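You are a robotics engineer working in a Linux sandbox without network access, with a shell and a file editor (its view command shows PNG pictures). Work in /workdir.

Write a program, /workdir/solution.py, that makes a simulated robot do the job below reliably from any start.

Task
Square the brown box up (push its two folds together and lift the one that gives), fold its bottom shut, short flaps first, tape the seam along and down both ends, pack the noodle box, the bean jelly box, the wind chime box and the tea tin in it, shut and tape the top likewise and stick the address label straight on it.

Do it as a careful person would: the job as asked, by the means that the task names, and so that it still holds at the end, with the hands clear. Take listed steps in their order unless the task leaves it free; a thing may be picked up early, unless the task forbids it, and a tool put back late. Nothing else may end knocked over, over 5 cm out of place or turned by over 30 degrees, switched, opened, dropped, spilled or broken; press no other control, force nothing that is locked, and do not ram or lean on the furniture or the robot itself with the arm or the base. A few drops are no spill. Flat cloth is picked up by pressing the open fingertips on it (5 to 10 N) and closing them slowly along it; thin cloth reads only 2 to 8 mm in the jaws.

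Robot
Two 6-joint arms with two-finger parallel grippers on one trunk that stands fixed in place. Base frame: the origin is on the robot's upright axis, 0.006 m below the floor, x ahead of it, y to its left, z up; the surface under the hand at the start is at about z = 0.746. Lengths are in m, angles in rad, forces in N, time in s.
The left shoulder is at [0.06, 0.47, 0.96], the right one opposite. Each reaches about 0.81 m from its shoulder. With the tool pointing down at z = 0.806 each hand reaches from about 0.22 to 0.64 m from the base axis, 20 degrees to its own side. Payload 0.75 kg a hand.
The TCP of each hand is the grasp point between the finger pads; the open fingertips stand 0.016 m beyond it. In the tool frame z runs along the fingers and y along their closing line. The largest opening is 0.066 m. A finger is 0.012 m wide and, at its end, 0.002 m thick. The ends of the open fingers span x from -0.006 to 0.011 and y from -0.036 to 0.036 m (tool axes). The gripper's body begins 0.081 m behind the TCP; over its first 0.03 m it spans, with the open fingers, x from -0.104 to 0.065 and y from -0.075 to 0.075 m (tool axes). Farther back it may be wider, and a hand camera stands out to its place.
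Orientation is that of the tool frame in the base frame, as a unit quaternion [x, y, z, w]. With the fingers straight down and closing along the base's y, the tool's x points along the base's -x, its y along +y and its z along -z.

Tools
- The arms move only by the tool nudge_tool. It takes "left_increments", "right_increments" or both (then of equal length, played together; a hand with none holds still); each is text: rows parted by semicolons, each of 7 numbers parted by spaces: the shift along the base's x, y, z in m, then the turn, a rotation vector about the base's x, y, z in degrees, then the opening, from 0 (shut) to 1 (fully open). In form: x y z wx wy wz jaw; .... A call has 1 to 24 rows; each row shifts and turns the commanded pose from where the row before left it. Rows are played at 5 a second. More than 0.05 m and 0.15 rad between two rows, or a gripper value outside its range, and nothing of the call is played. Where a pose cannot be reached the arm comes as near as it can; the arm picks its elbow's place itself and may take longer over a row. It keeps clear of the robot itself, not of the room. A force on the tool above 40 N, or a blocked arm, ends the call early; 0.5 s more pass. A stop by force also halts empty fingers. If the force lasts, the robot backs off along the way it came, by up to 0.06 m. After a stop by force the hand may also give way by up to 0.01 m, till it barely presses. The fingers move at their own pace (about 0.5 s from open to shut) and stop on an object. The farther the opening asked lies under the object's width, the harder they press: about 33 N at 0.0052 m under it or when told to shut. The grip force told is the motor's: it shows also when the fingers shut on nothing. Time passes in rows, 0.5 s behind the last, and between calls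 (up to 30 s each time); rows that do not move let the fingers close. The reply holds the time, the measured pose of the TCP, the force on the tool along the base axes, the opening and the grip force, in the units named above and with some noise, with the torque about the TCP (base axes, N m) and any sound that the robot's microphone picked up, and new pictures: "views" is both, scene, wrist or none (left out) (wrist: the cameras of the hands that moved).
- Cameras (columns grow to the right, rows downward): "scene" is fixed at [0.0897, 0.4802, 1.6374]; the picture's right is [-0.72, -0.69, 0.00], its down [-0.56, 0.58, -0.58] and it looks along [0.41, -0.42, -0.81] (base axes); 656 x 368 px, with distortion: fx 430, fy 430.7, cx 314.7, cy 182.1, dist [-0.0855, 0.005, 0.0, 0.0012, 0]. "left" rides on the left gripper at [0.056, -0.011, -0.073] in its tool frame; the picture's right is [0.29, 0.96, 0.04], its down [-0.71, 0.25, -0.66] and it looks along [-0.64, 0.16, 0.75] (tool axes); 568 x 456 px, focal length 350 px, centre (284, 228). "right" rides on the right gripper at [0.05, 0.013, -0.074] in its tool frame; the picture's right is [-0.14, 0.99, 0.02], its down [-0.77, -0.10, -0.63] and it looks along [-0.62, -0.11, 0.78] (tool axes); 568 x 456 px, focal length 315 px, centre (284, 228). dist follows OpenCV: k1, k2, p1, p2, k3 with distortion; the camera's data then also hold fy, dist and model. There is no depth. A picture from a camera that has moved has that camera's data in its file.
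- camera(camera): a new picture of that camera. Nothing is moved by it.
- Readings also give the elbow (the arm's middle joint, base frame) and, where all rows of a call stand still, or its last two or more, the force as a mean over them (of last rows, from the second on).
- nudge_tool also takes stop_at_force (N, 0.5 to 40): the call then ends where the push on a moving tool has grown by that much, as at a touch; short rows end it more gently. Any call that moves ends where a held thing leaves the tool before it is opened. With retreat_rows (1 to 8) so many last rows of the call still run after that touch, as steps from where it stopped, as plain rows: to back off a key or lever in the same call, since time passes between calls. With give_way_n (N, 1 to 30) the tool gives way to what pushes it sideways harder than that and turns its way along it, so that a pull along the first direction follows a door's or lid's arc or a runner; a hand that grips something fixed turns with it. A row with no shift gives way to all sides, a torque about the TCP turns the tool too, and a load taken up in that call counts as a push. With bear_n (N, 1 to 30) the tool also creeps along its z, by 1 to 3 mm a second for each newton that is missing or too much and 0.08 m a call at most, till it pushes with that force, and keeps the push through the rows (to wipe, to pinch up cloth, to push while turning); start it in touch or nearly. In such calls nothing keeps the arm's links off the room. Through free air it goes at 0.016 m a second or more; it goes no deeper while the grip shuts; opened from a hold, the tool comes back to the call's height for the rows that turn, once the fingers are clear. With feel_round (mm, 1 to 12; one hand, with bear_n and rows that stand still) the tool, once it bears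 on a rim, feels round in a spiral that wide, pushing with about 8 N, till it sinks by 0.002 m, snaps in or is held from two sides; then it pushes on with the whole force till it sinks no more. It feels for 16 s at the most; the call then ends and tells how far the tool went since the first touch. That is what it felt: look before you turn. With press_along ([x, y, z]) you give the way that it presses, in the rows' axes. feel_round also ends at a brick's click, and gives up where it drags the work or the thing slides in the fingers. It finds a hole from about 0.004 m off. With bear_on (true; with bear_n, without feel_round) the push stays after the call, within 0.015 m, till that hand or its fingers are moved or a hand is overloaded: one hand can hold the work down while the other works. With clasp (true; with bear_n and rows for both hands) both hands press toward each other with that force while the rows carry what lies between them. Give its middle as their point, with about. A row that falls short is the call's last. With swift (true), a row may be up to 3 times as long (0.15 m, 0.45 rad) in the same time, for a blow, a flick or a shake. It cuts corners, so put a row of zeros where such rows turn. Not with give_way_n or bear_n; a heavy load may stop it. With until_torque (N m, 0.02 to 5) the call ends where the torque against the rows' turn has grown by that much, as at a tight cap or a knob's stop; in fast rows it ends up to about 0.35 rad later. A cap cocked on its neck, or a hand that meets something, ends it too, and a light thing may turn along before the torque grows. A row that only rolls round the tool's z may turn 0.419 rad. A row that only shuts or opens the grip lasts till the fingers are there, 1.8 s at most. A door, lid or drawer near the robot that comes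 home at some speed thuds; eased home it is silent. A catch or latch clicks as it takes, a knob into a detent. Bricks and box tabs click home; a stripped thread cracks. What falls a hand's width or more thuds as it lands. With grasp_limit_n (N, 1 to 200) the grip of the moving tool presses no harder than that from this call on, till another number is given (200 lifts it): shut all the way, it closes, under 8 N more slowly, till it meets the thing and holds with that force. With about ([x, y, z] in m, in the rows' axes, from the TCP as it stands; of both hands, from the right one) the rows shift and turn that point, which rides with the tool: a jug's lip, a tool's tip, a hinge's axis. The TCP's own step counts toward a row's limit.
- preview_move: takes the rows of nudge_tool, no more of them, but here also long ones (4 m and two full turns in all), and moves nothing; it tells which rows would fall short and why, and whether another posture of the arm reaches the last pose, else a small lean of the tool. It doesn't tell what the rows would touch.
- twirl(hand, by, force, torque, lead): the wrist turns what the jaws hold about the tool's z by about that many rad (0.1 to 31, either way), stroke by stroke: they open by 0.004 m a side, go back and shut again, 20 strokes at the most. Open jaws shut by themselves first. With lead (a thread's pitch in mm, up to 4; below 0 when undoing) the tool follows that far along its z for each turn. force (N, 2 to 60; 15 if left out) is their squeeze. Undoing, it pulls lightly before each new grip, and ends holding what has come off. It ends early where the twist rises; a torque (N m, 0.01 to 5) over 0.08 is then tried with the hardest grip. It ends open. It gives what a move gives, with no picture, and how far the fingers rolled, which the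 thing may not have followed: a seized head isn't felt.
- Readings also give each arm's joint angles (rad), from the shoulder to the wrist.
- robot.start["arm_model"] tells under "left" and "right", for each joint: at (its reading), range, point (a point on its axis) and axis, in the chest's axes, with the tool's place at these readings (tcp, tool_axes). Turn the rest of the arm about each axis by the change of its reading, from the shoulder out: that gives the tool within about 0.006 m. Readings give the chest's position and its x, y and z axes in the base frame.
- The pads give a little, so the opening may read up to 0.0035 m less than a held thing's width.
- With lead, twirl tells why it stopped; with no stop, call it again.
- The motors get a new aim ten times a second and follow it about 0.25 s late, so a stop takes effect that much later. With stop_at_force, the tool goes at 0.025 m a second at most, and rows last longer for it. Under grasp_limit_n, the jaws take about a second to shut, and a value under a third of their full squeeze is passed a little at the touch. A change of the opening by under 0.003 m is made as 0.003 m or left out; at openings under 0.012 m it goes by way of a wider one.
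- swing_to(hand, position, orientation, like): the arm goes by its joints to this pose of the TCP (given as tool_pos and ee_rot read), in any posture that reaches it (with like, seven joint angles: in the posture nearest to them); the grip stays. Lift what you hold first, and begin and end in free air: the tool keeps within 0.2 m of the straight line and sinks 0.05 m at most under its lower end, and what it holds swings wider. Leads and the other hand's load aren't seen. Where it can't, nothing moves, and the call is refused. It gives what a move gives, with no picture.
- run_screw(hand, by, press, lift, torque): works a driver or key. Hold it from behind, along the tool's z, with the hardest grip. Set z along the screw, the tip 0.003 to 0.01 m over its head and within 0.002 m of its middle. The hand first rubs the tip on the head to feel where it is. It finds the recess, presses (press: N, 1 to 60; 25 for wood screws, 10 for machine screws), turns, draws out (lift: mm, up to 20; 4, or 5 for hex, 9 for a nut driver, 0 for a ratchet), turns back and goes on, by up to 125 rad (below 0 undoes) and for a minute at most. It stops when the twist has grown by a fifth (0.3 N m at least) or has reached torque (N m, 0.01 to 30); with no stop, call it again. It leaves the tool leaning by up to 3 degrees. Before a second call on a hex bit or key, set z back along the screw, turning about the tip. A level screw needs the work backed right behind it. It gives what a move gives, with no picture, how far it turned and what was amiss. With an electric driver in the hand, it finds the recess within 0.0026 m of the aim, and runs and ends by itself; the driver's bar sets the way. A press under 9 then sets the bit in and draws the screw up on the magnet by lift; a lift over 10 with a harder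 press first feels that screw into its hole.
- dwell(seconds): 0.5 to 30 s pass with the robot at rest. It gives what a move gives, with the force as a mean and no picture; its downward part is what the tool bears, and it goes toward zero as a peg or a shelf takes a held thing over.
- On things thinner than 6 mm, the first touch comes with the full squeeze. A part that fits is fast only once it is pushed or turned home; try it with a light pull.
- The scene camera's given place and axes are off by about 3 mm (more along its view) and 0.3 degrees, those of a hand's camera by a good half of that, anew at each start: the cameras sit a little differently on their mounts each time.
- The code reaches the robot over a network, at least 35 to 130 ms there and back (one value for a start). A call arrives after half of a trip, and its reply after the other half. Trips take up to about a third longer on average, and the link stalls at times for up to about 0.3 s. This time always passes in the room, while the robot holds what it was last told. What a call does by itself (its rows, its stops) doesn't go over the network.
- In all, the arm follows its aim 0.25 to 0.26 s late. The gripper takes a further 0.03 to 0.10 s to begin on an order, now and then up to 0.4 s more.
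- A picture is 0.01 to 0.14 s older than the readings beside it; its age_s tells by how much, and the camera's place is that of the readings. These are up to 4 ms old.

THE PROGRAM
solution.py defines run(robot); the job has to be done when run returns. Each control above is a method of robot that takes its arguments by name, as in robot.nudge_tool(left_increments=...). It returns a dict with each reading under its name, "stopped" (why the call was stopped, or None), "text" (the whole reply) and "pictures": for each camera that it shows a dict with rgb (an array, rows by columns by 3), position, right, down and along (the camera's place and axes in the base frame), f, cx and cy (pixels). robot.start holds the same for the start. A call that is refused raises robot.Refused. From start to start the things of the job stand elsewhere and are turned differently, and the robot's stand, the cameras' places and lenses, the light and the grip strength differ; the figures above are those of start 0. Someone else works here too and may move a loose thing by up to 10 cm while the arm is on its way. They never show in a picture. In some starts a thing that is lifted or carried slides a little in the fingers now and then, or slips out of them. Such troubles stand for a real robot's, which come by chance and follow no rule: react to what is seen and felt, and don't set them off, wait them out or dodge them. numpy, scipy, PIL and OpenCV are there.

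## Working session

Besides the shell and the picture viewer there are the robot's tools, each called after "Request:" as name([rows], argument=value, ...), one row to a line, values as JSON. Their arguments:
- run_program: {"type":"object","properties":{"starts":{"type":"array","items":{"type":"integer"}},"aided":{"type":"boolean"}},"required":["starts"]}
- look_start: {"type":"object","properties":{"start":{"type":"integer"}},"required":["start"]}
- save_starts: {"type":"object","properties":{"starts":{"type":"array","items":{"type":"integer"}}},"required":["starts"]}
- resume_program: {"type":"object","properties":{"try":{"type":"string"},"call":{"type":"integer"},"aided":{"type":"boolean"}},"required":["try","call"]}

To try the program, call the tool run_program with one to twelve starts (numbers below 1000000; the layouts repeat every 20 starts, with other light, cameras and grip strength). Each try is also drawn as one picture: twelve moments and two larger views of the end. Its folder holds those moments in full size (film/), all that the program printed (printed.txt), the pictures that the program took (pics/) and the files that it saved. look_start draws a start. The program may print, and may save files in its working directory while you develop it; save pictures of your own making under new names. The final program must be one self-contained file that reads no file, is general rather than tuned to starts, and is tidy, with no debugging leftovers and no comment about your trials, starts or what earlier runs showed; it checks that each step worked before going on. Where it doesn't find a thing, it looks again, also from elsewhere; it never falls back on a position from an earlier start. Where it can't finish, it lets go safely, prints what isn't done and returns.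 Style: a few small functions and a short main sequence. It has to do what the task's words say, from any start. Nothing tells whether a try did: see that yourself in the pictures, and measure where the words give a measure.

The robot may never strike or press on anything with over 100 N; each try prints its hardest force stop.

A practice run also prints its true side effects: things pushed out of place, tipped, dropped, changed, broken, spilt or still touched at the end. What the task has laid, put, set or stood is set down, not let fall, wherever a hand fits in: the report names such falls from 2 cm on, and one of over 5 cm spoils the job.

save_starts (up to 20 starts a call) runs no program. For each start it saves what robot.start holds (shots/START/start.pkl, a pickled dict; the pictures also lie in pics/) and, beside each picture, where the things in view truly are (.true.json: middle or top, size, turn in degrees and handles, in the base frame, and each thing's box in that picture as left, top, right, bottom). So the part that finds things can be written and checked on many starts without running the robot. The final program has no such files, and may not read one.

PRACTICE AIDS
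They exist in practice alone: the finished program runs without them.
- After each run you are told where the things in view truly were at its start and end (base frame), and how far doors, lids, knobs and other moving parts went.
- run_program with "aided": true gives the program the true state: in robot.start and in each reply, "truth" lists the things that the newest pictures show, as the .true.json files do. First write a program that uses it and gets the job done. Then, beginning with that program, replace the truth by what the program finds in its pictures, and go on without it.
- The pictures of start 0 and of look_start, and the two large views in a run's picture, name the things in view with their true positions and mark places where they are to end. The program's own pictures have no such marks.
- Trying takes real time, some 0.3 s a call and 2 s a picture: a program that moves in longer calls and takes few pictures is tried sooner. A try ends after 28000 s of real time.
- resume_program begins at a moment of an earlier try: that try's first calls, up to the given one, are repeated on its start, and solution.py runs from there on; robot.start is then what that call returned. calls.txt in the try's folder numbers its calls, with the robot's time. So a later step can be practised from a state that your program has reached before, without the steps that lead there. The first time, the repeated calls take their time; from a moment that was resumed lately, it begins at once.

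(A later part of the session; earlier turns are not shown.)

```bash
cd /workdir && cat src/c_view.py src/d_things.py src/e_bench.py
```

```text
# ---------------------------------------------------------------- pictures

MAP_CELL = 0.004
MAP = np.stack(np.meshgrid(np.arange(0.1, 0.9, MAP_CELL), np.arange(-0.75, 0.75, MAP_CELL), [0]), -1)[:, :, 0]


def camera_pose(picture):
    axes = np.column_stack([picture["right"], picture["down"], picture["along"]])
    return pose(picture["position"], Rotation.from_matrix(axes).as_matrix())


def ramp(values, zero, one):
    return np.clip((values - zero) / (one - zero), 0, 1)


def sample(image, pixels):
    """The image's values at a grid of pixels, NaN outside it."""
    grid = np.clip(pixels, -9, 9999).astype(np.float32)
    return cv2.remap(np.float32(image), grid[..., 0], grid[..., 1], cv2.INTER_LINEAR, borderValue=(np.nan,) * 3)


class View:
    """A picture with its camera and with the arms' readings at that moment."""

    def __init__(self, picture, arms, arm=None):
        self.raw = np.asarray(picture["rgb"])
        self.f = vec(picture["f"], picture.get("fy", picture["f"]))
        self.c = vec(picture["cx"], picture["cy"]) - 0.5
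        self.dist = np.array(picture.get("dist", np.zeros(5)), float)
        self.told, self.arm = camera_pose(picture), arm
        self.states = {other: (other.reading, other.width, other.cargo) for other in arms}
        self.white = np.ones(3)
        self.correct(BASE)

    def correct(self, scene_error):
        """Put the camera where it truly is."""
        if self.arm:
            reading = self.states[self.arm][0]
            self.T = self.arm.fk(reading + self.arm.offset) @ inv(self.arm.fk(reading)) @ self.told @ self.arm.mount_error
        else:
            self.T = self.told @ scene_error

    def project(self, points):
        v = (points - self.T[:3, 3]) @ self.T[:3, :3]
        depth = np.maximum(v[..., 2], 1e-3)
        x, y = v[..., 0] / depth, v[..., 1] / depth
        k1, k2, p1, p2, k3 = self.dist
        r2 = np.minimum(x * x + y * y, 2.0)
        gain = 1 + r2 * (k1 + r2 * (k2 + r2 * k3))
        return np.stack([x * gain + 2 * p1 * x * y + p2 * (r2 + 2 * x * x),
                         y * gain + p1 * (r2 + 2 * y * y) + 2 * p2 * x * y], -1) * self.f + self.c

    def cover(self, bodies):
        """The pixels that convex bodies, each given by its corners, take up."""
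        mask = np.zeros(self.raw.shape[:2], np.uint8)
        for corners in bodies:
            if apply(inv(self.T), corners)[:, 2].min() > -0.02:
                hull = cv2.convexHull(np.int32(np.clip(self.project(corners), -3e4, 3e4) * 8))
                cv2.fillConvexPoly(mask, hull, 1, shift=3)
        return mask

    def hidden(self, blocks=(), cargo=True):
        """The pixels that show the robot or one of the blocks."""
        bodies = [block.corners for block in blocks]
        for arm, (reading, width, held) in self.states.items():
            q = reading + arm.offset
            parts = finger_parts(width) + PALM * (arm is not self.arm) + [block.corners for block in held] * cargo
            bodies += [apply(arm.fk(q), part) for part in parts]
            bodies += [limb.corners for limb in arm.limbs(q) if arm is not self.arm]
        return cv2.dilate(self.cover(bodies), np.ones((7, 7) if self.arm else (3, 3))) > 0

    def table_grey(self, height):
        """Colours of the grey pixels in the middle of the table, each scaled to a mean of 1."""
        grid = MAP[70:290:2, 50:140:2] + height * Z
        colours = sample(np.where(self.hidden()[..., None], np.nan, self.raw), self.project(grid)).reshape(-1, 3)
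        high, low = colours.max(1), colours.min(1)
        colours = colours[(high < 248) & (low > 55) & (high < 1.45 * low)]
        return colours / colours.mean(1, keepdims=True)

    @cached_property
    def rgb(self):
        return np.float32(np.minimum(self.raw / self.white, 255 / self.white.max()))

    @cached_property
    def tint(self):
        """Hue (0 red, 60 yellow, 120 green, 240 blue) and strength of each pixel's colour."""
        r, g, b = cv2.split(np.log(cv2.GaussianBlur(self.rgb, (0, 0), 0.7) + 12))
        return cv2.cartToPolar(r - (g + b) / 2, (g - b) * 0.866, angleInDegrees=True)[::-1]

    @cached_property
    def lightness(self):
        """Each pixel's brightness against that of the picture's light parts."""
        grey = self.rgb.max(2)
        return grey / np.percentile(grey, 88)


def tinted(hue, spread, weakest, strongest=9.0):
    """A colour: a function that tells for each pixel of a view how like it is, from 0 to 1."""
    def likeness(view):
        hues, strength = view.tint
        return (ramp(np.abs(wrap(hues - hue)), spread + 8, spread) * ramp(strength, 0.55 * weakest, weakest)
                * ramp(strength, 1.25 * strongest, strongest))
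    return likeness


def dark(view):
    return ramp(view.lightness, 0.72, 0.58) * ramp(view.tint[1], 0.42, 0.3)


def not_dark(view):
    return 1 - dark(view)


def white(view):
    return ramp(view.lightness, 0.72, 0.86) * ramp(view.tint[1], 0.2, 0.12)


def printed(view):
    """Dark strokes on a light ground."""
    ground = cv2.morphologyEx(view.lightness, cv2.MORPH_CLOSE, np.ones((17, 17)))
    ink = ramp(view.lightness / ground, 0.8, 0.55) * ramp(ground, 0.7, 0.85) * ramp(view.tint[1], 0.25, 0.15)
    return ramp(cv2.blur(ink, (7, 7)), 0, 0.4)


def either(*colours):
    return lambda view: np.max([colour(view) for colour in colours], axis=0)


def both(*colours):
    return lambda view: np.min([colour(view) for colour in colours], axis=0)


def filled(colour):
    """The colour's patches together with what is printed on them."""
    def likeness(view):
        patches = cv2.morphologyEx(np.uint8(colour(view) > 0.5), cv2.MORPH_CLOSE, np.ones((3, 3)))
        result = np.zeros(patches.shape, np.float32)
        for contour in cv2.findContours(patches, cv2.RETR_EXTERNAL, cv2.CHAIN_APPROX_SIMPLE)[0]:
            hull, (x, y, w, h) = cv2.convexHull(contour), cv2.boundingRect(contour)
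            if patches[y:y + h, x:x + w].sum() > 0.22 * cv2.contourArea(hull):
                cv2.fillConvexPoly(result, hull, 1)
        return result
    return likeness


def from_above(views, colour, hidden, height):
    """How much of the colour each view shows in each cell of the map, taken at that height; NaN where it is not seen."""
    return np.array([sample(np.where(mask, np.nan, colour(view)), view.project(MAP + height * Z))
                     for view, mask in zip(views, hidden)])


def search(views, marks, hidden, yaws, allowed=1):
    """The few places (x, y and yaw) where a thing is most likely to lie.

    The marks are (block, colour) pairs of the thing at the origin. Each should show its colour, and its surroundings not.
    """
    maps = []
    for block, colour in marks:
        seen = from_above(views, colour, hidden, block.T[2, 3])
        maps.append(np.float32((np.nansum(seen, 0) + 0.05) / (np.isfinite(seen).sum(0) + 0.3)) ** 2)
    peaks = []
    for yaw in yaws:
        score = allowed
        for (block, _), likeness in zip(marks, maps):
            outline = apply(turn(Z, yaw), block.corners)[:, :2] / MAP_CELL
            half = int(np.abs(outline).max()) + 8
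            inside = np.zeros((2 * half + 1,) * 2, np.float32)
            cv2.fillConvexPoly(inside, cv2.convexHull(np.int32((outline + half) * 8)), 1, shift=3)
            around = cv2.dilate(inside, np.ones((15, 15))) - cv2.dilate(inside, np.ones((7, 7)))
            contrast = cv2.filter2D(likeness, -1, inside / inside.sum() - 1.7 * around / around.sum())
            score = score * (np.maximum(contrast, 0) + 0.02)
        cell = np.unravel_index(score.argmax(), score.shape)
        peaks.append(vec(score[cell], *MAP[cell][:2], yaw))
    places = []
    for peak in sorted(peaks, key=lambda peak: -peak[0]):
        if all(np.abs((peak[1:] - place) / (0.03, 0.03, 14)).max() > 1 for place in places):
            places.append(peak[1:])
    return places[:5]


def outline_points(view, bodies, hidden, merged):
    """Points on the visible outline of convex bodies, as weights on their corners, and the outward directions there."""
    pixels = view.project(np.vstack(bodies))
    count = len(pixels)
    weights, normals, first = [np.zeros((0, count))], [np.zeros((0, 2))], 0
    for corners in bodies:
        hull = first + cv2.convexHull(np.float32(pixels[first:first + len(corners)]), returnPoints=False)[:, 0]
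        first += len(corners)
        for i, j in zip(hull, np.roll(hull, -1)):
            edge = pixels[j] - pixels[i]
            if 1.5 < norm(edge) < 3000:
                t = np.linspace(0, 1, 2 * int(norm(edge) / 7) + 3)[1::2]
                weights.append(np.zeros((len(t), count)))
                weights[-1][:, i], weights[-1][:, j] = 1 - t, t
                normals.append(np.tile(unit((edge[1], -edge[0])), (len(t), 1)))
    weights, normals = np.vstack(weights), np.vstack(normals)
    if len(weights):
        at = view.project(weights @ np.vstack(bodies))[None]
        keep = (sample(hidden, at)[0] == 0) & (sample(view.cover(bodies * merged), at + 2.5 * normals)[0] < 0.3)
        weights, normals = weights[keep], normals[keep]
    return weights, normals


def find_edges(view, likeness, pixels, normals, reach, merged):
    """How far out along each normal the colour ends; NaN where it is not seen to end."""
    steps = np.arange(-reach - 5.0, reach + 6.0)
    lines = pixels[:, None] + normals[:, None] * steps[:, None]
    beside = normals[:, None, ::-1] * (1.5, -1.5)
    like = sample(likeness, lines)
    rgb = np.mean([sample(view.rgb, lines + k * beside) for k in (-1, 0, 1)], axis=0)
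    middle = np.arange(5, len(steps) - 5)
    inside, outside = (np.max([like[:, middle + side * k] for k in ks], axis=0) for side, ks in ((-1, (2, 3)), (1, (3,))))
    slope = np.nan_to_num(np.linalg.norm(np.gradient(rgb, axis=1), axis=2))
    sharp = np.sqrt(slope[:, middle] / (slope[:, middle] + 12))
    score = np.nan_to_num(inside - merged * outside) * sharp * (1 - 0.15 * np.abs(steps[middle]) / reach)
    score *= (slope[:, middle] >= slope[:, middle - 1]) & (slope[:, middle] >= slope[:, middle + 1])
    rows, best = np.arange(len(pixels)), middle[score.argmax(1)]
    before, peak, after = (slope[rows, best + k] for k in (-1, 0, 1))
    fraction = np.clip((before - after) / (2 * (before + after - 2 * peak) - 1e-6), -0.5, 0.5)
    return np.where(score.max(1) > 0.22, steps[best] + fraction, np.nan)


Fit = namedtuple("Fit", "values seen agreed share")


def fit(views, blocks_of, guess, doubt, colour, hidden, reaches=(16, 10, 5, 3, 2), merged=True):
    """Adjust the values until the outline of blocks_of(values) lies on the colour's edges in the views.

    doubt tells how far off each guess may be. Unless they are merged, each block has an outline of its own.
    The result also tells how many outline points each view shows, how many of them agree, and their share in all.
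    """
    likeness = [np.where(mask, np.nan, colour(view)) for view, mask in zip(views, hidden)]

    def bodies_at(change):
        return [block.corners for block in blocks_of(guess + change * doubt)]

    def misses(change):
        corners = np.vstack(bodies_at(change))
        return [np.sum((view.project(weights @ corners) - edge) * normals, axis=1) for view, weights, normals, edge in marks]

    def residuals(change):
        miss = np.nan_to_num(np.concatenate(misses(change))) / scale
        return np.r_[np.sign(miss) * np.sqrt(np.log1p(miss ** 2)) * 0.5, change]

    change = np.zeros(len(guess))
    for reach in reaches:
        bodies, marks, scale = bodies_at(change), [], max(reach / 4, 0.7)
        for view, like, mask in zip(views, likeness, hidden):
            weights, normals = outline_points(view, bodies, mask, merged)
            edge = view.project(weights @ np.vstack(bodies))
            if len(edge):
                edge += normals * find_edges(view, like, edge, normals, reach if view.arm else reach // 3 + 2, merged)[:, None]
            marks.append((view, weights, normals, edge))
        change = least_squares(residuals, change, max_nfev=6, ftol=1e-3).x
    seen, agreed = np.transpose([(len(miss), np.sum(np.abs(miss) < 2)) for miss in misses(change)])
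    return Fit(guess + change * doubt, seen, agreed, agreed.sum() / (seen.sum() + 10))


# ---------------------------------------------------------------- the things of the job

BROWN = tinted(36, 13, 0.26, 0.62)
CARD, FLAP = 0.004, 0.0813
SHORT, LONG = [0, 2], [1, 3]  # the walls, counted round the box from the one on its +x side
HALF = (0.115, 0.08, 0.115, 0.08)  # from the box's middle to the inside of each wall
HINGE = (0.0465, 0.0505, 0.0465, 0.0505)  # from the middle of each wall to its flaps


class Carton:
    """The brown box. Its x runs along the seams and its z toward the end that is being worked on."""

    def __init__(self, T, corner=2.0, upper=(0, 0, 0, 0), lower=(0, 0, 0, 0)):
        self.T, self.corner = T, corner  # the corner angle is 90 when the box is square
        self.upper, self.lower = vec(*upper), vec(*lower)  # how far each flap is folded inward

    def wall(self, k):
        """The frame in the middle of a wall's inner face, with x outward."""
        if k in SHORT:
            return self.T @ turn(Z, 90 * k) @ level(HALF[k], 0, 0, self.corner - 90)
        return self.T @ turn(Z, 90 * k) @ shift(HALF[k] * sin(self.corner), -HALF[k] * cos(self.corner), 0)

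    def walls(self):
        return [span(self.wall(k), (0, -HALF[k - 1], -HINGE[k]), (CARD, HALF[k - 1], HINGE[k])) for k in range(4)]

    def rim(self, k, end=1):
        return self.wall(k) @ shift(0, 0, end * HINGE[k])

    def hinge(self, k, end=1):
        """The frame in the middle of a flap's crease, with the flap along its z and x out of its outer face."""
        return self.rim(k, end) @ turn(Y, -self.upper[k] if end > 0 else self.lower[k])

    def flaps(self, end):
        return [span(self.hinge(k, end), (0, 0.0027 - HALF[k - 1], 0), (CARD, HALF[k - 1] - 0.0027, end * FLAP))
                for k in range(4)]

    def blocks(self):
        return self.walls() + self.flaps(1) + self.flaps(-1)

    def at(self, T):
        return Carton(T, self.corner, self.upper, self.lower)

    def resting(self, height):
        """The same box, raised or lowered so that it rests on that height."""
        return self.at(shift(0, 0, height - min(block.corners[:, 2].min() for block in self.blocks())) @ self.T)


def lying_carton(x, y, table, yaw, corner):
    return Carton(level(x, y, table + CARD + HALF[1] * sin(corner), yaw) @ turn(X, 90), corner)


BLUE, WINE = tinted(217, 12, 0.3), tinted(-1, 16, 0.27, 0.62)
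CREAM = both(tinted(48, 16, 0.11, 0.3), lambda view: ramp(view.lightness, 0.4, 0.55))
GREEN, GOLD, MINT = tinted(103, 20, 0.2), tinted(52, 12, 0.25), tinted(145, 18, 0.15)
RED, ORANGE = tinted(2, 13, 0.62), tinted(35, 11, 0.75)


class Kind:
    """A loose thing. Its frame is on the table; the fingers close along its y."""

    size, yaws = vec(), range(0, 180, 5)
    spins, pitches = (0, 180), (0, 10, -10, 20, -20, 30, -30, 45, 60)  # how the hand may be turned and leant on it
    force, weight, merged = 12, 1.0, True

    def __init__(self, name, colour, **traits):
        self.__dict__.update(name=name, colour=colour, **traits)

    def bulk(self, size):
        """The room that it takes up."""
        return [Block(shift(0, 0, size[2] / 2), size, CUBE if len(self.yaws) > 1 else DRUM)]

    def body(self, size):
        """The parts whose outline, in its colour, tells exactly where it is."""
        return self.bulk(size)

    @cached_property
    def marks(self):
        """The parts, with their colours, that tell it from other things."""
        return [(self.bulk(self.size)[0], filled(self.colour))]

    def hold(self, size):
        """Where the fingertips take it."""
        return vec(0, 0, size[2] - 0.02)

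    def openings(self, size):
        return [min(size[1] + play, OPEN) for play in (0.015, 0.009)]


class Thing(namedtuple("Thing", "kind T size")):
    def blocks(self):
        return [block.moved(self.T) for block in self.kind.bulk(self.size)]

    def body(self):
        return [block.moved(self.T) for block in self.kind.body(self.size)]

    def moved(self, T):
        return self._replace(T=T @ self.T)

    def lying(self, height):
        return self._replace(T=level(*self.T[:2, 3], height, yaw_of(self.T)))


def patch(width, height, shape=CUBE):
    return Block(shift(0, 0, height), vec(width, width, 0), shape)


NOODLES = Kind("noodle box", BLUE, size=vec(0.17, 0.05, 0.032))
JELLY = Kind("bean jelly box", WINE, size=vec(0.125, 0.044, 0.03))
CHIME = Kind("wind chime box", either(CREAM, white), size=vec(0.055, 0.055, 0.054), spins=(0, 90, 180, 270),
             yaws=range(0, 90, 5), marks=[(patch(0.054, 0.02), filled(CREAM)), (patch(0.024, 0.054), printed)], merged=False,
             body=lambda size: [Block(shift(0, 0, size[2] / 2), size), Block(shift(0, 0, size[2]), size * (1, 1, 0))])
TIN = Kind("tea tin", either(GREEN, GOLD), size=vec(0.05, 0.05, 0.07), spins=range(0, 360, 30), yaws=(0,),
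           marks=[(patch(0.05, 0.015, DRUM), filled(GREEN)), (patch(0.05, 0.066, DRUM), filled(GOLD))])

HANDLE = span(BASE, (-0.153, -0.028, 0.014), (-0.023, -0.006, 0.044))
ROLL = span(BASE, (-0.017, -0.045, 0.005), (0.091, 0.063, 0.054), DRUM)
HUB = span(BASE, (-0.001, -0.029, 0.054), (0.075, 0.047, 0.055), DRUM)
ROLLER = span(BASE, (0.1295, -0.0625, 0.003), (0.1535, -0.0385, 0.055), DRUM)
NOSE = span(BASE, (0.06, -0.055, 0.0), (0.14, -0.015, 0.055))
GUN = Kind("tape gun", either(RED, ORANGE), yaws=range(0, 360, 6), spins=(180, 175, 185, 170, 190), force=200, weight=4.7,
           marks=[(HUB, RED), (HANDLE, RED)], body=lambda size: [ROLL, HANDLE], openings=lambda size: [0.04],
           bulk=lambda size: [ROLL, ROLLER, NOSE, HANDLE], hold=lambda size: vec(-0.033, -0.017, 0.021))

SHEET = span(BASE, (-0.038, -0.057, 0.075), (0.038, 0.057, 0.0755))
HEADER = span(BASE, (-0.038, 0.037, 0.075), (0.038, 0.057, 0.075))
FEEDER = span(BASE, (-0.06, -0.033, 0), (0.06, 0.085, 0.075))
LABEL = Kind("address label", either(white, MINT), yaws=range(0, 360, 6), body=lambda size: [SHEET],
             marks=[(SHEET, either(white, MINT)), (HEADER, MINT), (FEEDER, filled(dark))], bulk=lambda size: [SHEET, FEEDER])


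# ---------------------------------------------------------------- looking

CEILING = 0.085  # nothing loose stands higher on the table; the hands travel above it
DEPTH = 0.47  # of the part of the table that is worked on
SPOTS = {"left": [(0.43, 0.0), (0.35, 0.3), (0.58, 0.3), (0.42, 0.48)], "right": [(0.43, -0.06), (0.33, -0.33), (0.52, -0.42)]}


def slight(change):
    return pose(change[:3], rot(change[3:]))


class Bench(Motion):
    """The robot with what it knows of the table and of the things on it."""

    def __init__(self, robot):
        super().__init__(robot)
        self.table = shift(0.3, 0, 0.746)  # a pose on its front edge, with x inward
        self.clutter = np.zeros((0, 3))
        self.box, self.things = None, {}
        self.scene_camera = Block(camera_pose(robot.start["pictures"]["scene"]), vec(0.12, 0.06, 0.06))
        self.scene_error, self.greys = BASE, {}

    def room(self):
        """The robot's platform, the scene camera and the back of the table."""
        return [span(BASE, (-0.4, -0.6, 0), (0.17, 0.6, 0.83)), self.scene_camera,
                span(self.table, (DEPTH + 0.02, -1, 0), (1, 1, 0.3))]

    def top(self, height=0.0):
        return span(self.table, (0, -1, -0.3), (1, 1, height))

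    def loose(self, but=None):
        return [block for kind, thing in self.things.items() if kind is not but for block in thing.blocks()]

    def carton(self):
        return self.box.blocks() if self.box else []

    def headroom(self, T):
        """How far a hand at T has to rise to be above all that is around it, with what it holds."""
        near = [block for block in self.carton() if block.gaps(T[None, :3, 3]) < 0.15]
        return max(max(block.corners[:, 2].max() for block in near + [self.top(CEILING)]) + 0.085 - T[2, 3], 0.04)

    def reach(self, arm, plan):
        """Bring the hand to the first pose of a plan."""
        if plan.cost > 2:
            raise Trouble(f"the {arm.name} hand has no room or no reach")
        arm.opening = arm.opening if arm.cargo else plan.opening
        self.travel(arm, plan.q, self.room() + self.carton() + [self.top(CEILING)])

    def snap(self, arm=None):
        """A picture by a hand's camera or by the scene camera."""
        name = arm.name if arm else "scene"
        self.wait(0.5)
        view = View(self.robot.camera(camera=name)["pictures"][name], self.arms, arm)
        view.correct(self.scene_error)
        self.greys[name] = (self.greys.get(name, [np.ones((1, 3))]) + [view.table_grey(self.table[2, 3])])[:10]
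        view.white = np.median(np.vstack(self.greys[name]), axis=0)
        return view

    def look(self, arm, target, side=0, elevation=55, distance=0.33, roll=0):
        """A picture of a point, taken about so far round from the arm's own direction and so steeply."""
        def way_of(opening, aside, steeper, farther):
            bearing = np.degrees(np.arctan2(*(target - arm.shoulder)[1::-1])) + (side + aside) * arm.sign
            gaze = (turn(Z, bearing) @ turn(Y, elevation + steeper))[:3, 0]
            eye = pointing(target - (distance + farther) * gaze, gaze, np.cross(Z, gaze)) @ turn(Z, roll * arm.sign)
            return [eye @ inv(pointing(arm.camera[:3, 3], (0.005, 0, 0.03) - arm.camera[:3, 3], Y))]

        other = self.other(arm)
        blocks = self.room() + self.carton() + [self.top(CEILING + 0.02)] + other.blocks(other.q)
        self.reach(arm, arm.choose(way_of, blocks, opening=[OPEN], aside=(0, 15, -15, 30, -30), steeper=(0, -8, 8, -16),
                                   farther=(0, 0.04, 0.08)))
        return self.snap(arm)

    def scan(self):
        """Pictures of the whole table."""
        views = []
        for arm in self.free_arms():
            views += [self.look(arm, vec(*spot, self.table[2, 3]), 0, 62, 0.43) for spot in SPOTS[arm.name]]
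            self.park(arm)
        return views + [self.snap()]

    def park(self, arm):
        self.reach(arm, Plan(0, PARKED, None, OPEN, None))

    def calibrate(self, views):
        """Find the flat box, and learn from pictures of it how far off the joints' readings and the cameras are."""
        flat = span(shift(0, 0, self.table[2, 3]), (-0.195, -0.13, 0), (0.195, 0.13, 0.01))
        x, y, yaw = search(views, [(flat, BROWN)], [view.hidden() for view in views], range(-180, 0, 4))[0]
        close = []
        for arm in self.arms:
            for side, elevation, roll in ((45, 55, -30), (0, 45, -90), (0, 52, 0), (-45, 55, 30), (0, 45, 90)):
                close.append(self.look(arm, vec(x, y, flat.T[2, 3]), side, elevation, 0.36, roll))
            self.park(arm)
        close.append(self.snap())

        def blocks_of(values):
            self.scene_error = slight(values[4:10])
            for arm, errors in zip(self.arms, values[10:].reshape(2, 12)):
                arm.offset, arm.mount_error = errors[:6], slight(errors[6:])
            for view in close:
                view.correct(self.scene_error)
            return lying_carton(*values[:4], 2).blocks()

        per_arm = [0.025, 0.004, 0.004, 0.05, 0.03, 0.04, 0.0015, 0.0015, 0.0025, 0.003, 0.003, 0.003]
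        doubt = vec(0.02, 0.02, 0.012, 5, 0.003, 0.003, 0.005, 0.005, 0.005, 0.005, *per_arm * 2)
        result = fit(close, blocks_of, vec(x, y, self.table[2, 3], yaw, *[0] * 30), doubt, BROWN,
                     [view.hidden() for view in close], (70, 40, 20, 8, 4, 2))
        blocks_of(result.values)
        for view in views:
            view.correct(self.scene_error)
        self.box, self.table = lying_carton(*result.values[:4], 2), shift(self.table[0, 3], 0, result.values[2])
        return result

    def find_edge(self, views):
        """Find the table's front edge, before which the floor shows dark."""
        seen = from_above(views, dark, [view.hidden() for view in views], self.table[2, 3])
        darkness = np.nansum(seen - 0.5, 0) / (np.isfinite(seen).sum(0) + 0.5) * (np.abs(MAP[..., 1]) < 0.42)
        yaws, depths = np.arange(-15, 16), np.arange(0, 0.5, MAP_CELL)
        before = np.cumsum([np.histogram(MAP @ turn(Z, yaw)[:3, 0], depths, weights=darkness)[0] for yaw in yaws], axis=1)
        i, j = np.unravel_index(before.argmax(), before.shape)
        self.table = turn(Z, yaws[i]) @ shift(depths[j + 1], 0, self.table[2, 3])

    def locate(self, kind, views, near=None):
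        """The likeliest place of a thing in the views, and the share of its outline that agrees with it."""
        inward = apply(inv(self.table), MAP)[..., 0]
        allowed = (0 < inward) & (inward < DEPTH)
        if near:
            allowed &= np.linalg.norm(MAP[..., :2] - near.T[:2, 3], axis=2) < 0.15
        marks = [(block.moved(shift(0, 0, self.table[2, 3])), colour) for block, colour in kind.marks]
        places = search(views, marks, [view.hidden() for view in views], kind.yaws, allowed)
        return max((self.refine(Thing(kind, level(x, y, self.table[2, 3], yaw), kind.size), views) for x, y, yaw in places),
                   key=lambda found: found[1])

    def refine(self, thing, views, size_doubt=0.05, reaches=(16, 10, 5, 3, 2)):
        def thing_of(values):
            return Thing(kind, level(*values[:2], thing.T[2, 3], values[2]), values[3:])

        kind = thing.kind
        result = fit(views, lambda values: thing_of(values).body(),
                     vec(*thing.T[:2, 3], yaw_of(thing.T), *thing.size), vec(0.015, 0.015, 15, *kind.size * size_doubt),
                     kind.colour, [view.hidden() for view in views], reaches, kind.merged)
        return thing_of(result.values), result.share

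    def find(self, kind):
        """Look closely at a thing: where it was, then from other sides, then wherever a scan shows it."""
        for sides in ((-25, 25), (50, 0), (-25, 25), (-50, 0)):
            old = self.things[kind]
            arm = self.nearest_arm(old.T)
            views = [self.look(arm, old.T[:3, 3] + 0.03 * Z, side, 58, 0.3) for side in sides]
            self.things[kind], share = self.locate(kind, views, old)
            if share > 0.62:
                return self.things[kind]
            self.things[kind] = self.locate(kind, self.scan())[0] if sides[0] > 0 else old
        raise Trouble(f"the {kind.name} is not to be found")

    def free_arms(self):
        return [arm for arm in self.arms if not (arm.busy or arm.cargo)]

    def nearest_arm(self, T):
        return min(self.free_arms(), key=lambda arm: norm(T[:3, 3] - arm.shoulder))

    def find_box(self, corner=0.1, flaps=0.1):
        """Look at the box, which is about as expected, from both sides. The arguments tell how unsure its angles are."""
        def box_of(values):
            T = shift(*values[:2], 0) @ pose(old.T[:3, 3]) @ turn(Z, values[2]) @ pose(0, old.T[:3, :3])
            return Carton(T, old.corner + values[3], old.upper + values[4:8], old.lower + values[8:]).resting(self.table[2, 3])

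        old, views = self.box, []
        for side, elevation in ((0, 45), (25, 35), (-25, 55)):
            views += [self.look(arm, old.T[:3, 3], side, elevation, 0.38) for arm in self.free_arms()] + [self.snap()]
            result = fit(views, lambda values: box_of(values).blocks(), np.zeros(12),
                         vec(0.02, 0.02, 8, corner, *[flaps] * 4, *[3] * 4), either(BROWN, ORANGE),
                         [view.hidden(self.loose()) for view in views], (40, 24, 12, 6, 3, 2))
            if result.share > 0.7:
                self.box = box_of(result.values)
                return self.box
        raise Trouble("the box is not as it should be")

    def survey(self):
        """Find the table and everything on it."""
        for arm in self.arms:
            self.swing(arm, PARKED)
        for _ in range(3):
            views = self.scan()
            if self.calibrate(views).share > 0.7:
                break
        else:
            raise Trouble("the flat box is not to be found")
        self.find_edge(views)
        for kind in (NOODLES, JELLY, CHIME, TIN, GUN, LABEL):
            self.things[kind], share = self.locate(kind, views)
            if share < 0.5:
                self.find(kind)
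        bare = from_above(views, lambda view: not_dark(view) * (view.tint[1] < 0.12), [view.hidden() for view in views], self.table[2, 3])
        cells = MAP[np.nan_to_num(bare).max(0) < 0.5] + self.table[2, 3] * Z
        self.clutter = cells[np.min([block.gaps(cells) for block in self.loose() + self.carton()], axis=0) > 0.04]
```

```bash
cd /workdir && cat src/f_hands.py src/g_box.py src/h_tape.py
```

```text
# ---------------------------------------------------------------- taking and putting things

ABOVE = CEILING + 0.03


class Missed(Trouble):
    """A thing was not where the hand went for it, or did not stay in the fingers."""


def raised(T, height):
    return shift(0, 0, height) @ T


def hold_on(thing, spin):
    """The level frame at the place where the fingertips take a thing."""
    return thing.T @ shift(thing.kind.hold(thing.size)) @ turn(Z, spin)


def grasp(hold, pitch):
    return tip_at(hold, (0, 0, 0), (sin(pitch), 0, -cos(pitch)), Y)


def take(bench, arm, kind, plan):
    """Check from close by that a thing is still there, and shut the fingers on it."""
    bench.reach(arm, plan)
    thing, spin, pitch = bench.things[kind], plan.choice["spin"], plan.choice["pitch"]
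    bench.go(arm, raised(grasp(hold_on(thing, spin), pitch), 0.045))
    bench.settle(arm)
    seen, share = bench.refine(thing, [bench.snap(arm)], 0.001, (30, 16, 8, 4, 3))
    if share < 0.4 or max(apart(seen.T, thing.T) / (0.012, 0.12)) > 1:
        raise Missed(f"the {kind.name} has moved")
    T = grasp(hold_on(seen, spin), pitch)
    bench.go(arm, raised(T, 0.032), speed=0.05)
    bench.settle(arm)
    bench.go(arm, T, speed=0.04)
    bench.grip([arm], 0, kind.force)
    squarely = spin if kind is TIN else round(spin / 90) * 90
    arm.carry(seen.moved(inv(grasp(hold_on(seen, squarely), pitch))))
    if abs(arm.width + 0.001 - np.ptp(arm.cargo[-1].corners[:, 1])) > 0.006:
        raise Missed(f"the fingers did not shut well on the {kind.name}")
    bench.things[kind] = seen


def check_hold(bench, arm):
    """See how a thing sits in the fingers, since it may have slid or sagged in them."""
    def held(values):
        return arm.held.moved(TIP @ slight(values) @ inv(TIP))

    view, kind = bench.snap(arm), arm.held.kind
    result = fit([view], lambda values: held(values).moved(arm.at).body(), np.zeros(6), vec(0.006, 0.001, 0.004, 0.01, 0.15, 0.01),
                 kind.colour, [view.hidden(cargo=False)], (60, 30, 16, 8, 4, 3), kind.merged)
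    if result.share < 0.3:
        raise Missed(f"the {kind.name} does not sit well in the fingers")
    arm.carry(held(result.values))


def release(bench, arm, opening):
    bench.grip([arm], opening)
    bench.things[arm.held.kind] = arm.held.moved(arm.aim).lying(bench.table[2, 3])
    arm.carry()


def put(bench, arm, T, opening):
    """Set down what the hand holds, with the tool at T, and let go."""
    bench.go(arm, raised(T, 0.012), speed=0.06)
    bench.go(arm, raised(T, -0.002), speed=0.025)
    release(bench, arm, opening)


def let_go(bench, arm):
    """Open the hand and lift it clear."""
    arm.carry()
    if arm.lost:
        bench.swing(arm, arm.q)
    bench.grip([arm], min(arm.width + 0.012, OPEN))
    bench.go(arm, raised(arm.aim, bench.headroom(arm.aim)))


def again(bench, attempt, *arguments):
    """Make an attempt at handling a thing, and make it anew where the thing was missed."""
    for last in (False, False, False, True):
        try:
            return attempt(bench, *arguments)
        except Missed:
            if last:
                raise
            let_go(bench, min(bench.arms, key=lambda arm: (not arm.cargo, arm.at[2, 3])))


def transfer(bench, kind, moves_for):
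    """Take a thing and set it down elsewhere. moves_for(thing) lists functions from its hold to where that may go."""
    def way_of(opening, spin, pitch, move):
        there = grasp(move(hold_on(thing, spin)), pitch)
        here = grasp(hold_on(thing, spin), pitch)
        return [raised(here, ABOVE), here] + [raised(there, up) for up in (bench.headroom(there), 0.04, 0)]

    thing = bench.find(kind)
    arm = bench.nearest_arm(thing.T)
    plan = arm.choose(way_of, bench.room() + bench.loose(kind), bench.carton() + thing.blocks(),
                      opening=kind.openings(thing.size), spin=kind.spins, pitch=kind.pitches, move=moves_for(thing))
    take(bench, arm, kind, plan)
    bench.go(arm, raised(arm.aim, 0.035), plan.way[0], speed=0.05)
    bench.reach(arm, plan._replace(q=arm.ik(plan.way[2], arm.goal)))
    bench.go(arm, plan.way[3])
    bench.settle(arm)
    put(bench, arm, plan.way[4], min(plan.opening, arm.width + 0.01))
    bench.go(arm, plan.way[2])


def set_aside(bench, kind, points):
    """Move a thing to the nearest free place that is out of the way of a hand that is to pass through the points."""
    def moves_for(thing):
        own = np.vstack([block.skin for block in thing.blocks()])
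        others = bench.loose(kind) + bench.carton() + bench.room() + [span(bench.table, (-1, -1, -1), (-0.01, 1, 1))]
        avoided = np.vstack([points[points[:, 2] < own[:, 2].max() + 0.01], bench.clutter])
        steps = [vec(cos(bearing), sin(bearing), 0) * length for bearing in range(0, 360, 15) for length in np.arange(0.02, 0.25, 0.015)]
        steps.sort(key=lambda step: norm(step) - 20 * min(clearance(avoided - step, thing.blocks()) + 0.01,
                                                          clearance(own + step, others), 0.022))
        return [shift(step).dot for step in steps[:3]]

    again(bench, transfer, kind, moves_for)


def prepare(bench, hands, stages, **ranges):
    """Bring the hands to the first of some stages; hands[arm](arm, *stage, **choice) is the pose of each at a stage.

    For each hand the choice from the ranges is made that suits all stages best, and things that are in the way even
    so are first set aside. The result is a function that takes the hands on through stages, in step.
    """
    def best(arm, blocks):
        return arm.choose(lambda opening, **choice: [hands[arm](arm, *stage, **choice) for stage in stages],
                          bench.room() + blocks, [bench.top()], **ranges)

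    def advance(further, speed=0.07):
        bench.move({arm: [hands[arm](arm, *stage, **choices[arm]) for stage in further] for arm in hands}, speed)

    for arm in hands:
        if best(arm, bench.loose()).cost > 0.6:
            plan = best(arm, bench.things[LABEL].blocks())
            points = np.vstack([arm.hand_points(T, plan.opening) for T in plan.way])
            for kind, thing in bench.things.items():
                if kind is not LABEL and clearance(points, thing.blocks()) < 0.006:
                    set_aside(bench, kind, points)
    choices = {}
    for arm in hands:
        plan = best(arm, bench.loose())
        bench.reach(arm, plan)
        choices[arm] = {name: value for name, value in plan.choice.items() if name != "opening"}
    return advance


# ---------------------------------------------------------------- squaring, turning and folding the box

END, SIDE, TOP = HALF[0] + CARD, HALF[1] + CARD, HINGE[1] + CARD  # the outside of the shut box, from its middle
ACROSS = -90  # the yaw at which each hand has one end of the box before it
ASTRIDE = 0.046  # the opening of a hand that holds both long flaps down
KEPT = 0.6  # the share of a bend that a crease keeps
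ASLANT = -37  # the yaw at which the right hand can go all along the seam


def left_fold(bench):
    """The frame on the table under the left fold of the lying box, with x toward the right fold."""
    x, y, _ = apply(bench.box.wall(3), (0, -HALF[0], 0))
    return level(x, y, bench.table[2, 3], yaw_of(bench.box.T))


def to_right_fold(corner):
    return 2 * vec(HALF[0] + HALF[1] * cos(corner), 0, HALF[1] * sin(corner))


def find_tube(bench, ground, corner):
    """Find the box that should lie with its left fold on that frame, and tell its corner angle."""
    x, y, _ = apply(ground, to_right_fold(corner) / 2)
    bench.box = lying_carton(x, y, ground[2, 3], yaw_of(ground), corner)
    return bench.find_box(corner=15).corner


def push_folds(bench, aim_up):
    """Push the folds together and lift the right one. It lies a little off the table and is met aim_up above its underside."""
    def on_fold(arm, corner, force, out=0, up=0, *, along, first_lean, back):
        lean = np.interp(corner, (flat + 8, flat + 15, 85), (first_lean, 35, 30 - 15 * arm.sign))
        up += np.interp(corner, (flat, flat + 8), (aim_up, 0.012) if arm.sign > 0 else (0, 0.01))
        point = to_right_fold(corner) * (arm.sign > 0) + (arm.sign * (out - 0.001), along, up)
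        tool = tip_at(slid(corner) @ shift(point) @ turn(X, back), (0, 0, 0), (-arm.sign * sin(lean), 0, -cos(lean)), -arm.sign * Y)
        return arm.pressing(tool @ shift(0.005, 0, 0), -force * arm.sign * ground[:3, :3] @ unit(to_right_fold(corner)))

    def slid(corner):
        return ground @ shift(drift * (cos(flat) - cos(corner)))

    ground, flat = left_fold(bench), max(bench.box.corner, 2)
    drift = vec(0.145, work_spot(bench)[0] - bench.box.T[0, 3], 0)
    approach = [(flat, 0, 0.011, ABOVE), (flat, 0, 0.011, 0.032)]
    squeeze = [(flat, 0, 0.011), (flat, 6), (flat + 8, 7), (flat + 15, 8), (flat + 17, 15)]
    lift = [(corner, max(11 - corner / 8, 3)) for corner in np.linspace(flat + 24, 80, 9)]
    leave = [(80, 0, 0.02, 0.005), (80, 0, 0.04, 0.04), (80, 0, 0.04, ABOVE)]
    advance = prepare(bench, dict.fromkeys(bench.arms, on_fold), approach + squeeze + lift + leave, opening=[0.04, 0],
                      along=(0, -0.015, 0.015), first_lean=(15, 8, 0), back=(0, 15, 30, 45))
    advance(approach)
    advance(squeeze, 0.03)
    advance(lift, 0.05)
    bench.wait(8)
    advance(leave, 0.04)
    return find_tube(bench, slid(80), 48)


def overbend(bench, farthest):
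    """Take the right fold between the fingertips and bring it well past square, since the card springs back."""
    def as_stop(arm, corner, out, force, away, back):
        foot = ground @ shift(-0.005 - out / 3, 0, 0.004) @ turn(X, back)
        return tip_at(foot, (0, 0, 0), (1, 0, -1.05), -Z) @ shift(0, 0, -out - away)

    def on_fold(arm, corner, out, force, away, back):
        slope = max(corner / 2, 20)
        point = to_right_fold(corner) + CARD * Z + (out - inset * cos(slope) + CARD * sin(slope)) * vec(cos(slope), 0, sin(slope))
        tool = tip_at(ground, point, (-cos(slope), 0, -sin(slope)), arm.sign * Z)
        return arm.pressing(tool, ground[:3, :3] @ vec(-0.4, 0, -1) * force)

    def width(corner):
        return 2 * (inset * sin(corner / 2) + CARD * cos(corner / 2))

    ground, first, inset = left_fold(bench), bench.box.corner, 0.026
    approach = [(first, 0.06, 0, 0.14), (first, 0.02, 0, 0), (first, 0, 0, 0)]
    bend = [(corner, 0, np.interp(corner, (60, 85), (2, 7)), 0) for corner in np.linspace(first, 88, 5)]
    bend += [(corner, 0, 7, 0.19) for corner in np.linspace(88, farthest, 5)]
    unbend = [(corner, 0, 2, 0.19) for corner in np.linspace(farthest, 90, 5)] + [(90, 0.05, 0, 0.14)]
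    advance = prepare(bench, {bench.left: as_stop, bench.right: on_fold}, approach + bend + unbend, opening=[0], back=(0, 12, 24))
    bench.grip([bench.right], width(first) + 0.012)
    advance(approach, 0.05)
    for stage in bend:
        bench.right.opening = width(stage[0])
        advance([stage], 0.06)
    bench.wait(10)
    advance(unbend, 0.05)
    return find_tube(bench, ground, 90)


def square_up(bench):
    for aim_up in (0.001, -0.001, 0.003, -0.003, 0.002):
        if push_folds(bench, aim_up) > 28:
            break
    farthest = 130
    for _ in range(4):
        lack = 90 - overbend(bench, farthest)
        if lack < 3:
            return
        farthest += min(lack * 1.2, 12)
    raise Trouble("the box does not come square")


def work_spot(bench):
    """The place nearest to the robot where the box can be turned round on the table."""
    def drawback(spot):
        return norm(spot - wanted) + 4 * (0.165 - clearance(vec(*spot, bench.table[2, 3] + 0.02)[None], bench.loose(), 0.165))

    wanted = vec(max(0.42, bench.table[0, 3] + 0.135), -0.025)
    return min((wanted + (x, y) for x in np.arange(0, 0.04, 0.01) for y in np.arange(-0.06, 0.06, 0.01)), key=drawback)


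def on_work_spot(bench, yaw):
    return bench.box.at(level(*work_spot(bench), 0, yaw)).resting(bench.table[2, 3])


def under_way(bench, last, lift):
    """The box on its way to being like the given one."""
    box = bench.box
    return [Carton(blend(box.T, last.T, t), box.corner, box.upper + t * (last.upper - box.upper),
                   box.lower).resting(bench.table[2, 3] + lift) for t in np.linspace(0, 1, 8)]


def roll_box(bench, last):
    """Lift the box by its ends and roll its near side up. The fingertips hold only while they stand square to the card."""
    def on_end(arm, carton, gap, up, slant):
        point = arm.sign * (END + 0.001 + gap) * X + upward * (0, 0.035, 0.036 - 0.028 * sin(slant))
        back = upward * (0, sin(slant), cos(slant))
        tool = tip_at(carton.T, point, -arm.sign * X - 0.09 * back, np.cross(arm.sign * X, back))
        return raised(tool, up) if gap else arm.pressing(tool, -9 * arm.sign * carton.T[:3, 0])

    first = bench.box
    upward = np.round(first.T[2, :3] + last.T[2, :3])
    stages = [(first, 0.03, 0.07), (first, 0.018, 0), *[(first, 0, 0)] * 3, *((box, 0, 0) for box in under_way(bench, last, 0.024)),
              (last, 0, 0), (last, 0, 0), (last, 0.012, 0), (last, 0.025, 0.09)]
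    prepare(bench, dict.fromkeys(bench.arms, on_end), stages, opening=[0.056], slant=(0, 25, 50, 75))(stages)
    bench.box = last
    bench.find_box(corner=3, flaps=3)


def take_by_flaps(bench, flaps, last, lift=0.0):
    """Pinch a flap with each hand named, and bring the box and these flaps to where they are in the given box."""
    def on_edge(arm, box, out, lean, along, spin):
        point = (CARD / 2, along, FLAP - 0.022 + out)
        return tip_at(box.hinge(flaps[arm]), point, (0, -arm.sign * sin(lean), -cos(lean)), spin * X)

    first, carry = bench.box, [(box, 0) for box in under_way(bench, last, lift) + [last]]
    advance = prepare(bench, dict.fromkeys(flaps, on_edge), [(first, 0.045)] + carry + [(last, 0.045)], opening=[0.04],
                      lean=(40, 50, 30, 60), along=(0, 0.03, -0.03), spin=(1, -1))
    advance([(first, 0)], 0.04)
    bench.grip(flaps, 0)
    advance(carry, 0.06)
    bench.grip(flaps, 0.03)
    advance([(last, 0.045)], 0.05)
    bench.box = Carton(last.T, last.corner, first.upper + KEPT * (last.upper - first.upper), last.lower)
    bench.find_box(corner=2, flaps=6)


def flip(bench):
    """Turn the box over onto its shut end."""
    x, y = work_spot(bench)
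    roll_box(bench, bench.box.at(level(x + 0.04, y, 0, ACROSS) @ turn(X, -90)).resting(bench.table[2, 3]))
    bench.box = Carton(bench.box.T @ turn(X, 180), 90, lower=bench.box.upper)
    upright = on_work_spot(bench, ACROSS)
    upright.upper[SHORT] = -60
    take_by_flaps(bench, {bench.left: 2, bench.right: 0}, upright, 0.015)
    take_by_flaps(bench, {bench.right: 3}, on_work_spot(bench, ASLANT))


def flap_point(angle, face, depth, off):
    """Where the fingertips are when they push a flap in to that angle, in the frame of the rim under it.

    They lie so deep behind the flap's edge: along the flap, or along their own face where that leans farther in.
    """
    lean = max(angle, face)
    return (FLAP * vec(-sin(angle), 0, cos(angle)) - depth * vec(-sin(lean), 0, cos(lean))
            + (CARD + off) * vec(cos(lean), 0, sin(lean)))


def on_flap(arm, tool, wall, angle, force):
    """The aim for a hand that is to hold a flap at that angle against its spring."""
    return arm.pressing(tool, -force * wall[:3, :3] @ vec(cos(angle), 0, sin(angle)))


def from_behind(wall, aside=0.0):
    """The poses of a hand that stands behind a flap, pushes it in with both fingers and meanwhile slides aside."""
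    def pose_of(arm, angle, off):
        lean = np.interp(angle, (30, 130, 160), (38, 25, 18))
        point = flap_point(angle, 20 - lean, np.interp(angle, (90, 150), (0.024, 0.036)), off + 0.002)
        tool = tip_at(wall, point + aside * ramp(angle, 45, 78) * Y, (-sin(lean), 0, -cos(lean)), -Y)
        return on_flap(arm, tool, wall, angle, 0 if off else 4)
    return pose_of


def from_beside(wall):
    """The poses of a hand that leans along a flap, draws it in with the hinder finger and so ends astride the seam."""
    def pose_of(arm, angle, off):
        roll = np.interp(angle, (55, 90), (32, 0))
        finger = wall @ shift(flap_point(angle, -roll, 0.023, off + 0.002) + 0.012 * Y) @ turn(Y, roll)
        return on_flap(arm, tip_at(finger, (-ASTRIDE / 2, 0, 0), (0, -1, -1), X), wall, angle, 0 if off else 6)
    return pose_of


def sweep(first, last, off=0.0):
    return [(angle, off) for angle in np.linspace(first, last, int(abs(last - first) / 12) + 2)]


def fold_short_flaps(bench):
    """Bend the short flaps of the empty box so far in that they stay level."""
    for overbend in (148, 153, 158):
        hands = {bench.left: from_behind(bench.box.rim(2)), bench.right: from_behind(bench.box.rim(0))}
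        advance = prepare(bench, hands, [(-5, 0.03)] + sweep(-5, overbend), opening=[OPEN])
        advance(sweep(-5, overbend))
        bench.wait(9)
        advance(sweep(overbend, 60, 0.001) + [(50, 0.04)])
        bench.box.upper[SHORT] = 90
        if bench.find_box(corner=3, flaps=8).upper[SHORT].min() > 75:
            return
    raise Trouble("the short flaps do not stay down")


def fold_long_flaps(bench):
    """Fold both long flaps together, and leave the left hand astride the seam."""
    hands = {bench.left: from_beside(bench.box.rim(1)), bench.right: from_behind(bench.box.rim(3), 0.052)}
    advance = prepare(bench, hands, [(0, 0.012)] + sweep(-8, 90), opening=[ASTRIDE])
    bench.right.opening = OPEN
    advance(sweep(-8, 90))
    hold_down(bench, hands[bench.left](bench.left, 90, 1e-6))
    bench.box.upper[:], bench.box.corner = 90, 90
    bench.go(bench.right, raised(bench.right.aim @ shift(0, 0, -0.04), 0.02))
    bench.find_box(corner=2, flaps=3)


def hold_down(bench, T):
    """Bear on the shut flaps with the left hand, which should meet them at T."""
    arm = bench.left
    bench.go(arm, arm.pressing(T, -13 * Z), speed=0.04)
    arm.busy = True
    print("hold", (inv(bench.box.T) @ arm.at @ TIP - inv(bench.box.T) @ T @ TIP)[:3, 3])
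    if abs((arm.at @ TIP - T @ TIP)[2, 3]) > 0.009:
        raise Trouble("the flaps do not lie level")


# ---------------------------------------------------------------- taping

DOWN_ENDS = 0.056  # how far the roller goes down each end


def way_to_lift(bench, gun):
    """The way down to the gun's handle and up again. Held flat, the gun would sag in the fingers, so its nose trails on the table."""
    def way_of(opening, spin, pitch):
        way = []
        for tilt in (0, 12, 24, 36, 48):
            move = nose @ turn(np.cross(Z, outward), tilt) @ inv(nose)
            lowest = min(block.corners[:, 2].min() for block in gun.moved(move).blocks())
            T = raised(move @ grasp(hold_on(gun, spin), pitch), gun.T[2, 3] - lowest)
            way.append(shift(-outward * max(norm(apply(T, -HAND * Z) - arm.shoulder) - 0.45, 0) * ramp(tilt, 0, 30)) @ T)
        return [raised(way[0], ABOVE)] + way + [raised(way[-1], 0.05)]

    arm, nose = bench.right, pose((gun.T @ ROLLER.T)[:3, 3])
    outward = unit((hold_on(gun, 0)[:3, 3] - arm.shoulder) * (1, 1, 0))
    return arm.choose(way_of, bench.loose(GUN), opening=[0.04], spin=GUN.spins, pitch=[0])


def held_out(q, bend):
    """A posture in which the hand points level and the gun cannot sag, with the wrist rolled as in q."""
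    return vec(0.3, -0.1, 1.6, -1.4, bend, q[5])


def take_gun(bench):
    arm, plan = bench.right, way_to_lift(bench, bench.find(GUN))
    take(bench, arm, GUN, plan)
    bench.go(arm, *plan.way[2:], speed=0.06)
    for bend in (1.6, -0.6):
        bench.travel(arm, held_out(arm.goal, bend), [])
    check_hold(bench, arm)


def put_gun(bench, gun):
    arm, plan = bench.right, way_to_lift(bench, gun)
    q = arm.follow(plan.way, plan.q)[-1]
    bench.reach(arm, plan._replace(q=held_out(q, -0.6), cost=0))
    for posture in (held_out(q, 1.6), q):
        bench.travel(arm, posture, [])
    bench.go(arm, *(raised(T, 0.008) for T in plan.way[:0:-1]), plan.way[1], speed=0.06)
    release(bench, arm, plan.opening)
    bench.go(arm, plan.way[0])


def hold_beside_seam(bench):
    """Move the left hand from astride the seam to the edge of the box, where the gun can pass it."""
    def way_of(opening, bearing, lean):
        T = tip_at(box.T @ level(-0.01, 0.066, TOP + 0.002, bearing), (0, 0, 0), (-sin(lean), 0, -cos(lean)), -Y)
        return [raised(T, 0.025), T]

    arm, box = bench.left, bench.box
    lane = span(box.T, (-0.4, -0.2, 0), (0.2, 0.045, 0.4))
    plan = arm.choose(way_of, [lane], opening=[0], bearing=(135, 125, 145, 115), lean=(42, 50, 58))
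    bench.go(arm, raised(arm.at, 0.025), speed=0.06)
    arm.opening = plan.opening
    bench.go(arm, *plan.way)
    hold_down(bench, plan.way[1])


def rolling(arm, roller, force):
    """The aim for the hand that presses the gun's roller on at that pose. The handle then pries the jaws a little apart."""
    T = roller @ inv(arm.held.T @ ROLLER.T)
    grip = (T @ TIP)[:3, 3]
    torque = (np.cross(roller[:3, 3] - grip, force) + np.cross((T @ arm.cargo[0].T)[:3, 3] - grip, 0.8 * arm.weight * Z)) @ T[:3, 2]
    twists = np.arange(26)
    twist = np.interp(abs(torque), arm.squeeze * (0.025 + 0.022 * sin(twists)) / cos(twists) ** 2, twists) * np.sign(torque)
    T = T @ TIP @ turn(Z, twist) @ inv(TIP)
    return arm.pressing(T, force, (inv(T) @ roller)[:3, 3])


def run_tape(bench):
    """Roll the tape up the far end, along the seam and down the near end, and part it there."""
    def on_box(x, z, side, lean, force, gap=0.0):
        outward = vec(cos(side), 0, sin(side))
        roller = box.T @ pointing(vec(x, 0, z) + (ROLLER.size[0] / 2 + gap) * outward, -Y, X) @ turn(Z, lean)
        return rolling(arm, roller, -force * box.T[:3, :3] @ outward)

    def up(lean):
        return [(END, TOP + 0.05, 0, lean, 0, 0.03), (END, low, 0, lean, 0, 0.02), (END, low, 0, lean, 0, 0.003),
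                *((END, z, 0, lean, 4.5) for z in np.linspace(low, TOP - 0.005, 3)), (END, TOP - 0.003, 0, lean, 2),
                (END, TOP, 45, lean, 2), (END - 0.005, TOP, 90, lean, 2), (END - 0.005, TOP, 90, lean, 5), (0.075, TOP, 90, -5, 7)]

    arm, box, low = bench.right, bench.box, TOP - DOWN_ENDS
    along = [(0.03, TOP, 90, 8, 7), (-0.03, TOP, 90, 20, 7), (0.005 - END, TOP, 90, 50, 6), (0.002 - END, TOP, 90, 55, 1),
             (-END, TOP, 135, 58, 0), (-END, TOP - 0.006, 180, 60, 0), (-END, TOP - 0.006, 180, 60, 4.5),
             (-END, TOP - 0.03, 180, 60, 4.5), (-END, low, 180, 60, 4.5), (-END, low, 180, 60, 0)]
    off = [(-END, low, 180, 60, 0, 0.02), (-END, TOP + 0.07, 180, 30, 0, 0.05)]
    bench.grip([arm], 0, 24)
    plan = arm.choose(lambda opening, lean: [on_box(*stage) for stage in up(lean) + along + off], bench.room(),
                      opening=[0], lean=(-35, -25, -15, -5))
    bench.reach(arm, plan)
    check_hold(bench, arm)
    way = [on_box(*stage) for stage in up(plan.choice["lean"])]
    bench.go(arm, way[1])
    bench.settle(arm)
    bench.go(arm, *way[2:], speed=0.03)
    hold_beside_seam(bench)
    bench.go(arm, *(on_box(*stage) for stage in along), speed=0.03)
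    bench.go(arm, *(on_box(*stage) for stage in off), speed=0.06)
    bench.grip([arm], 0)
```

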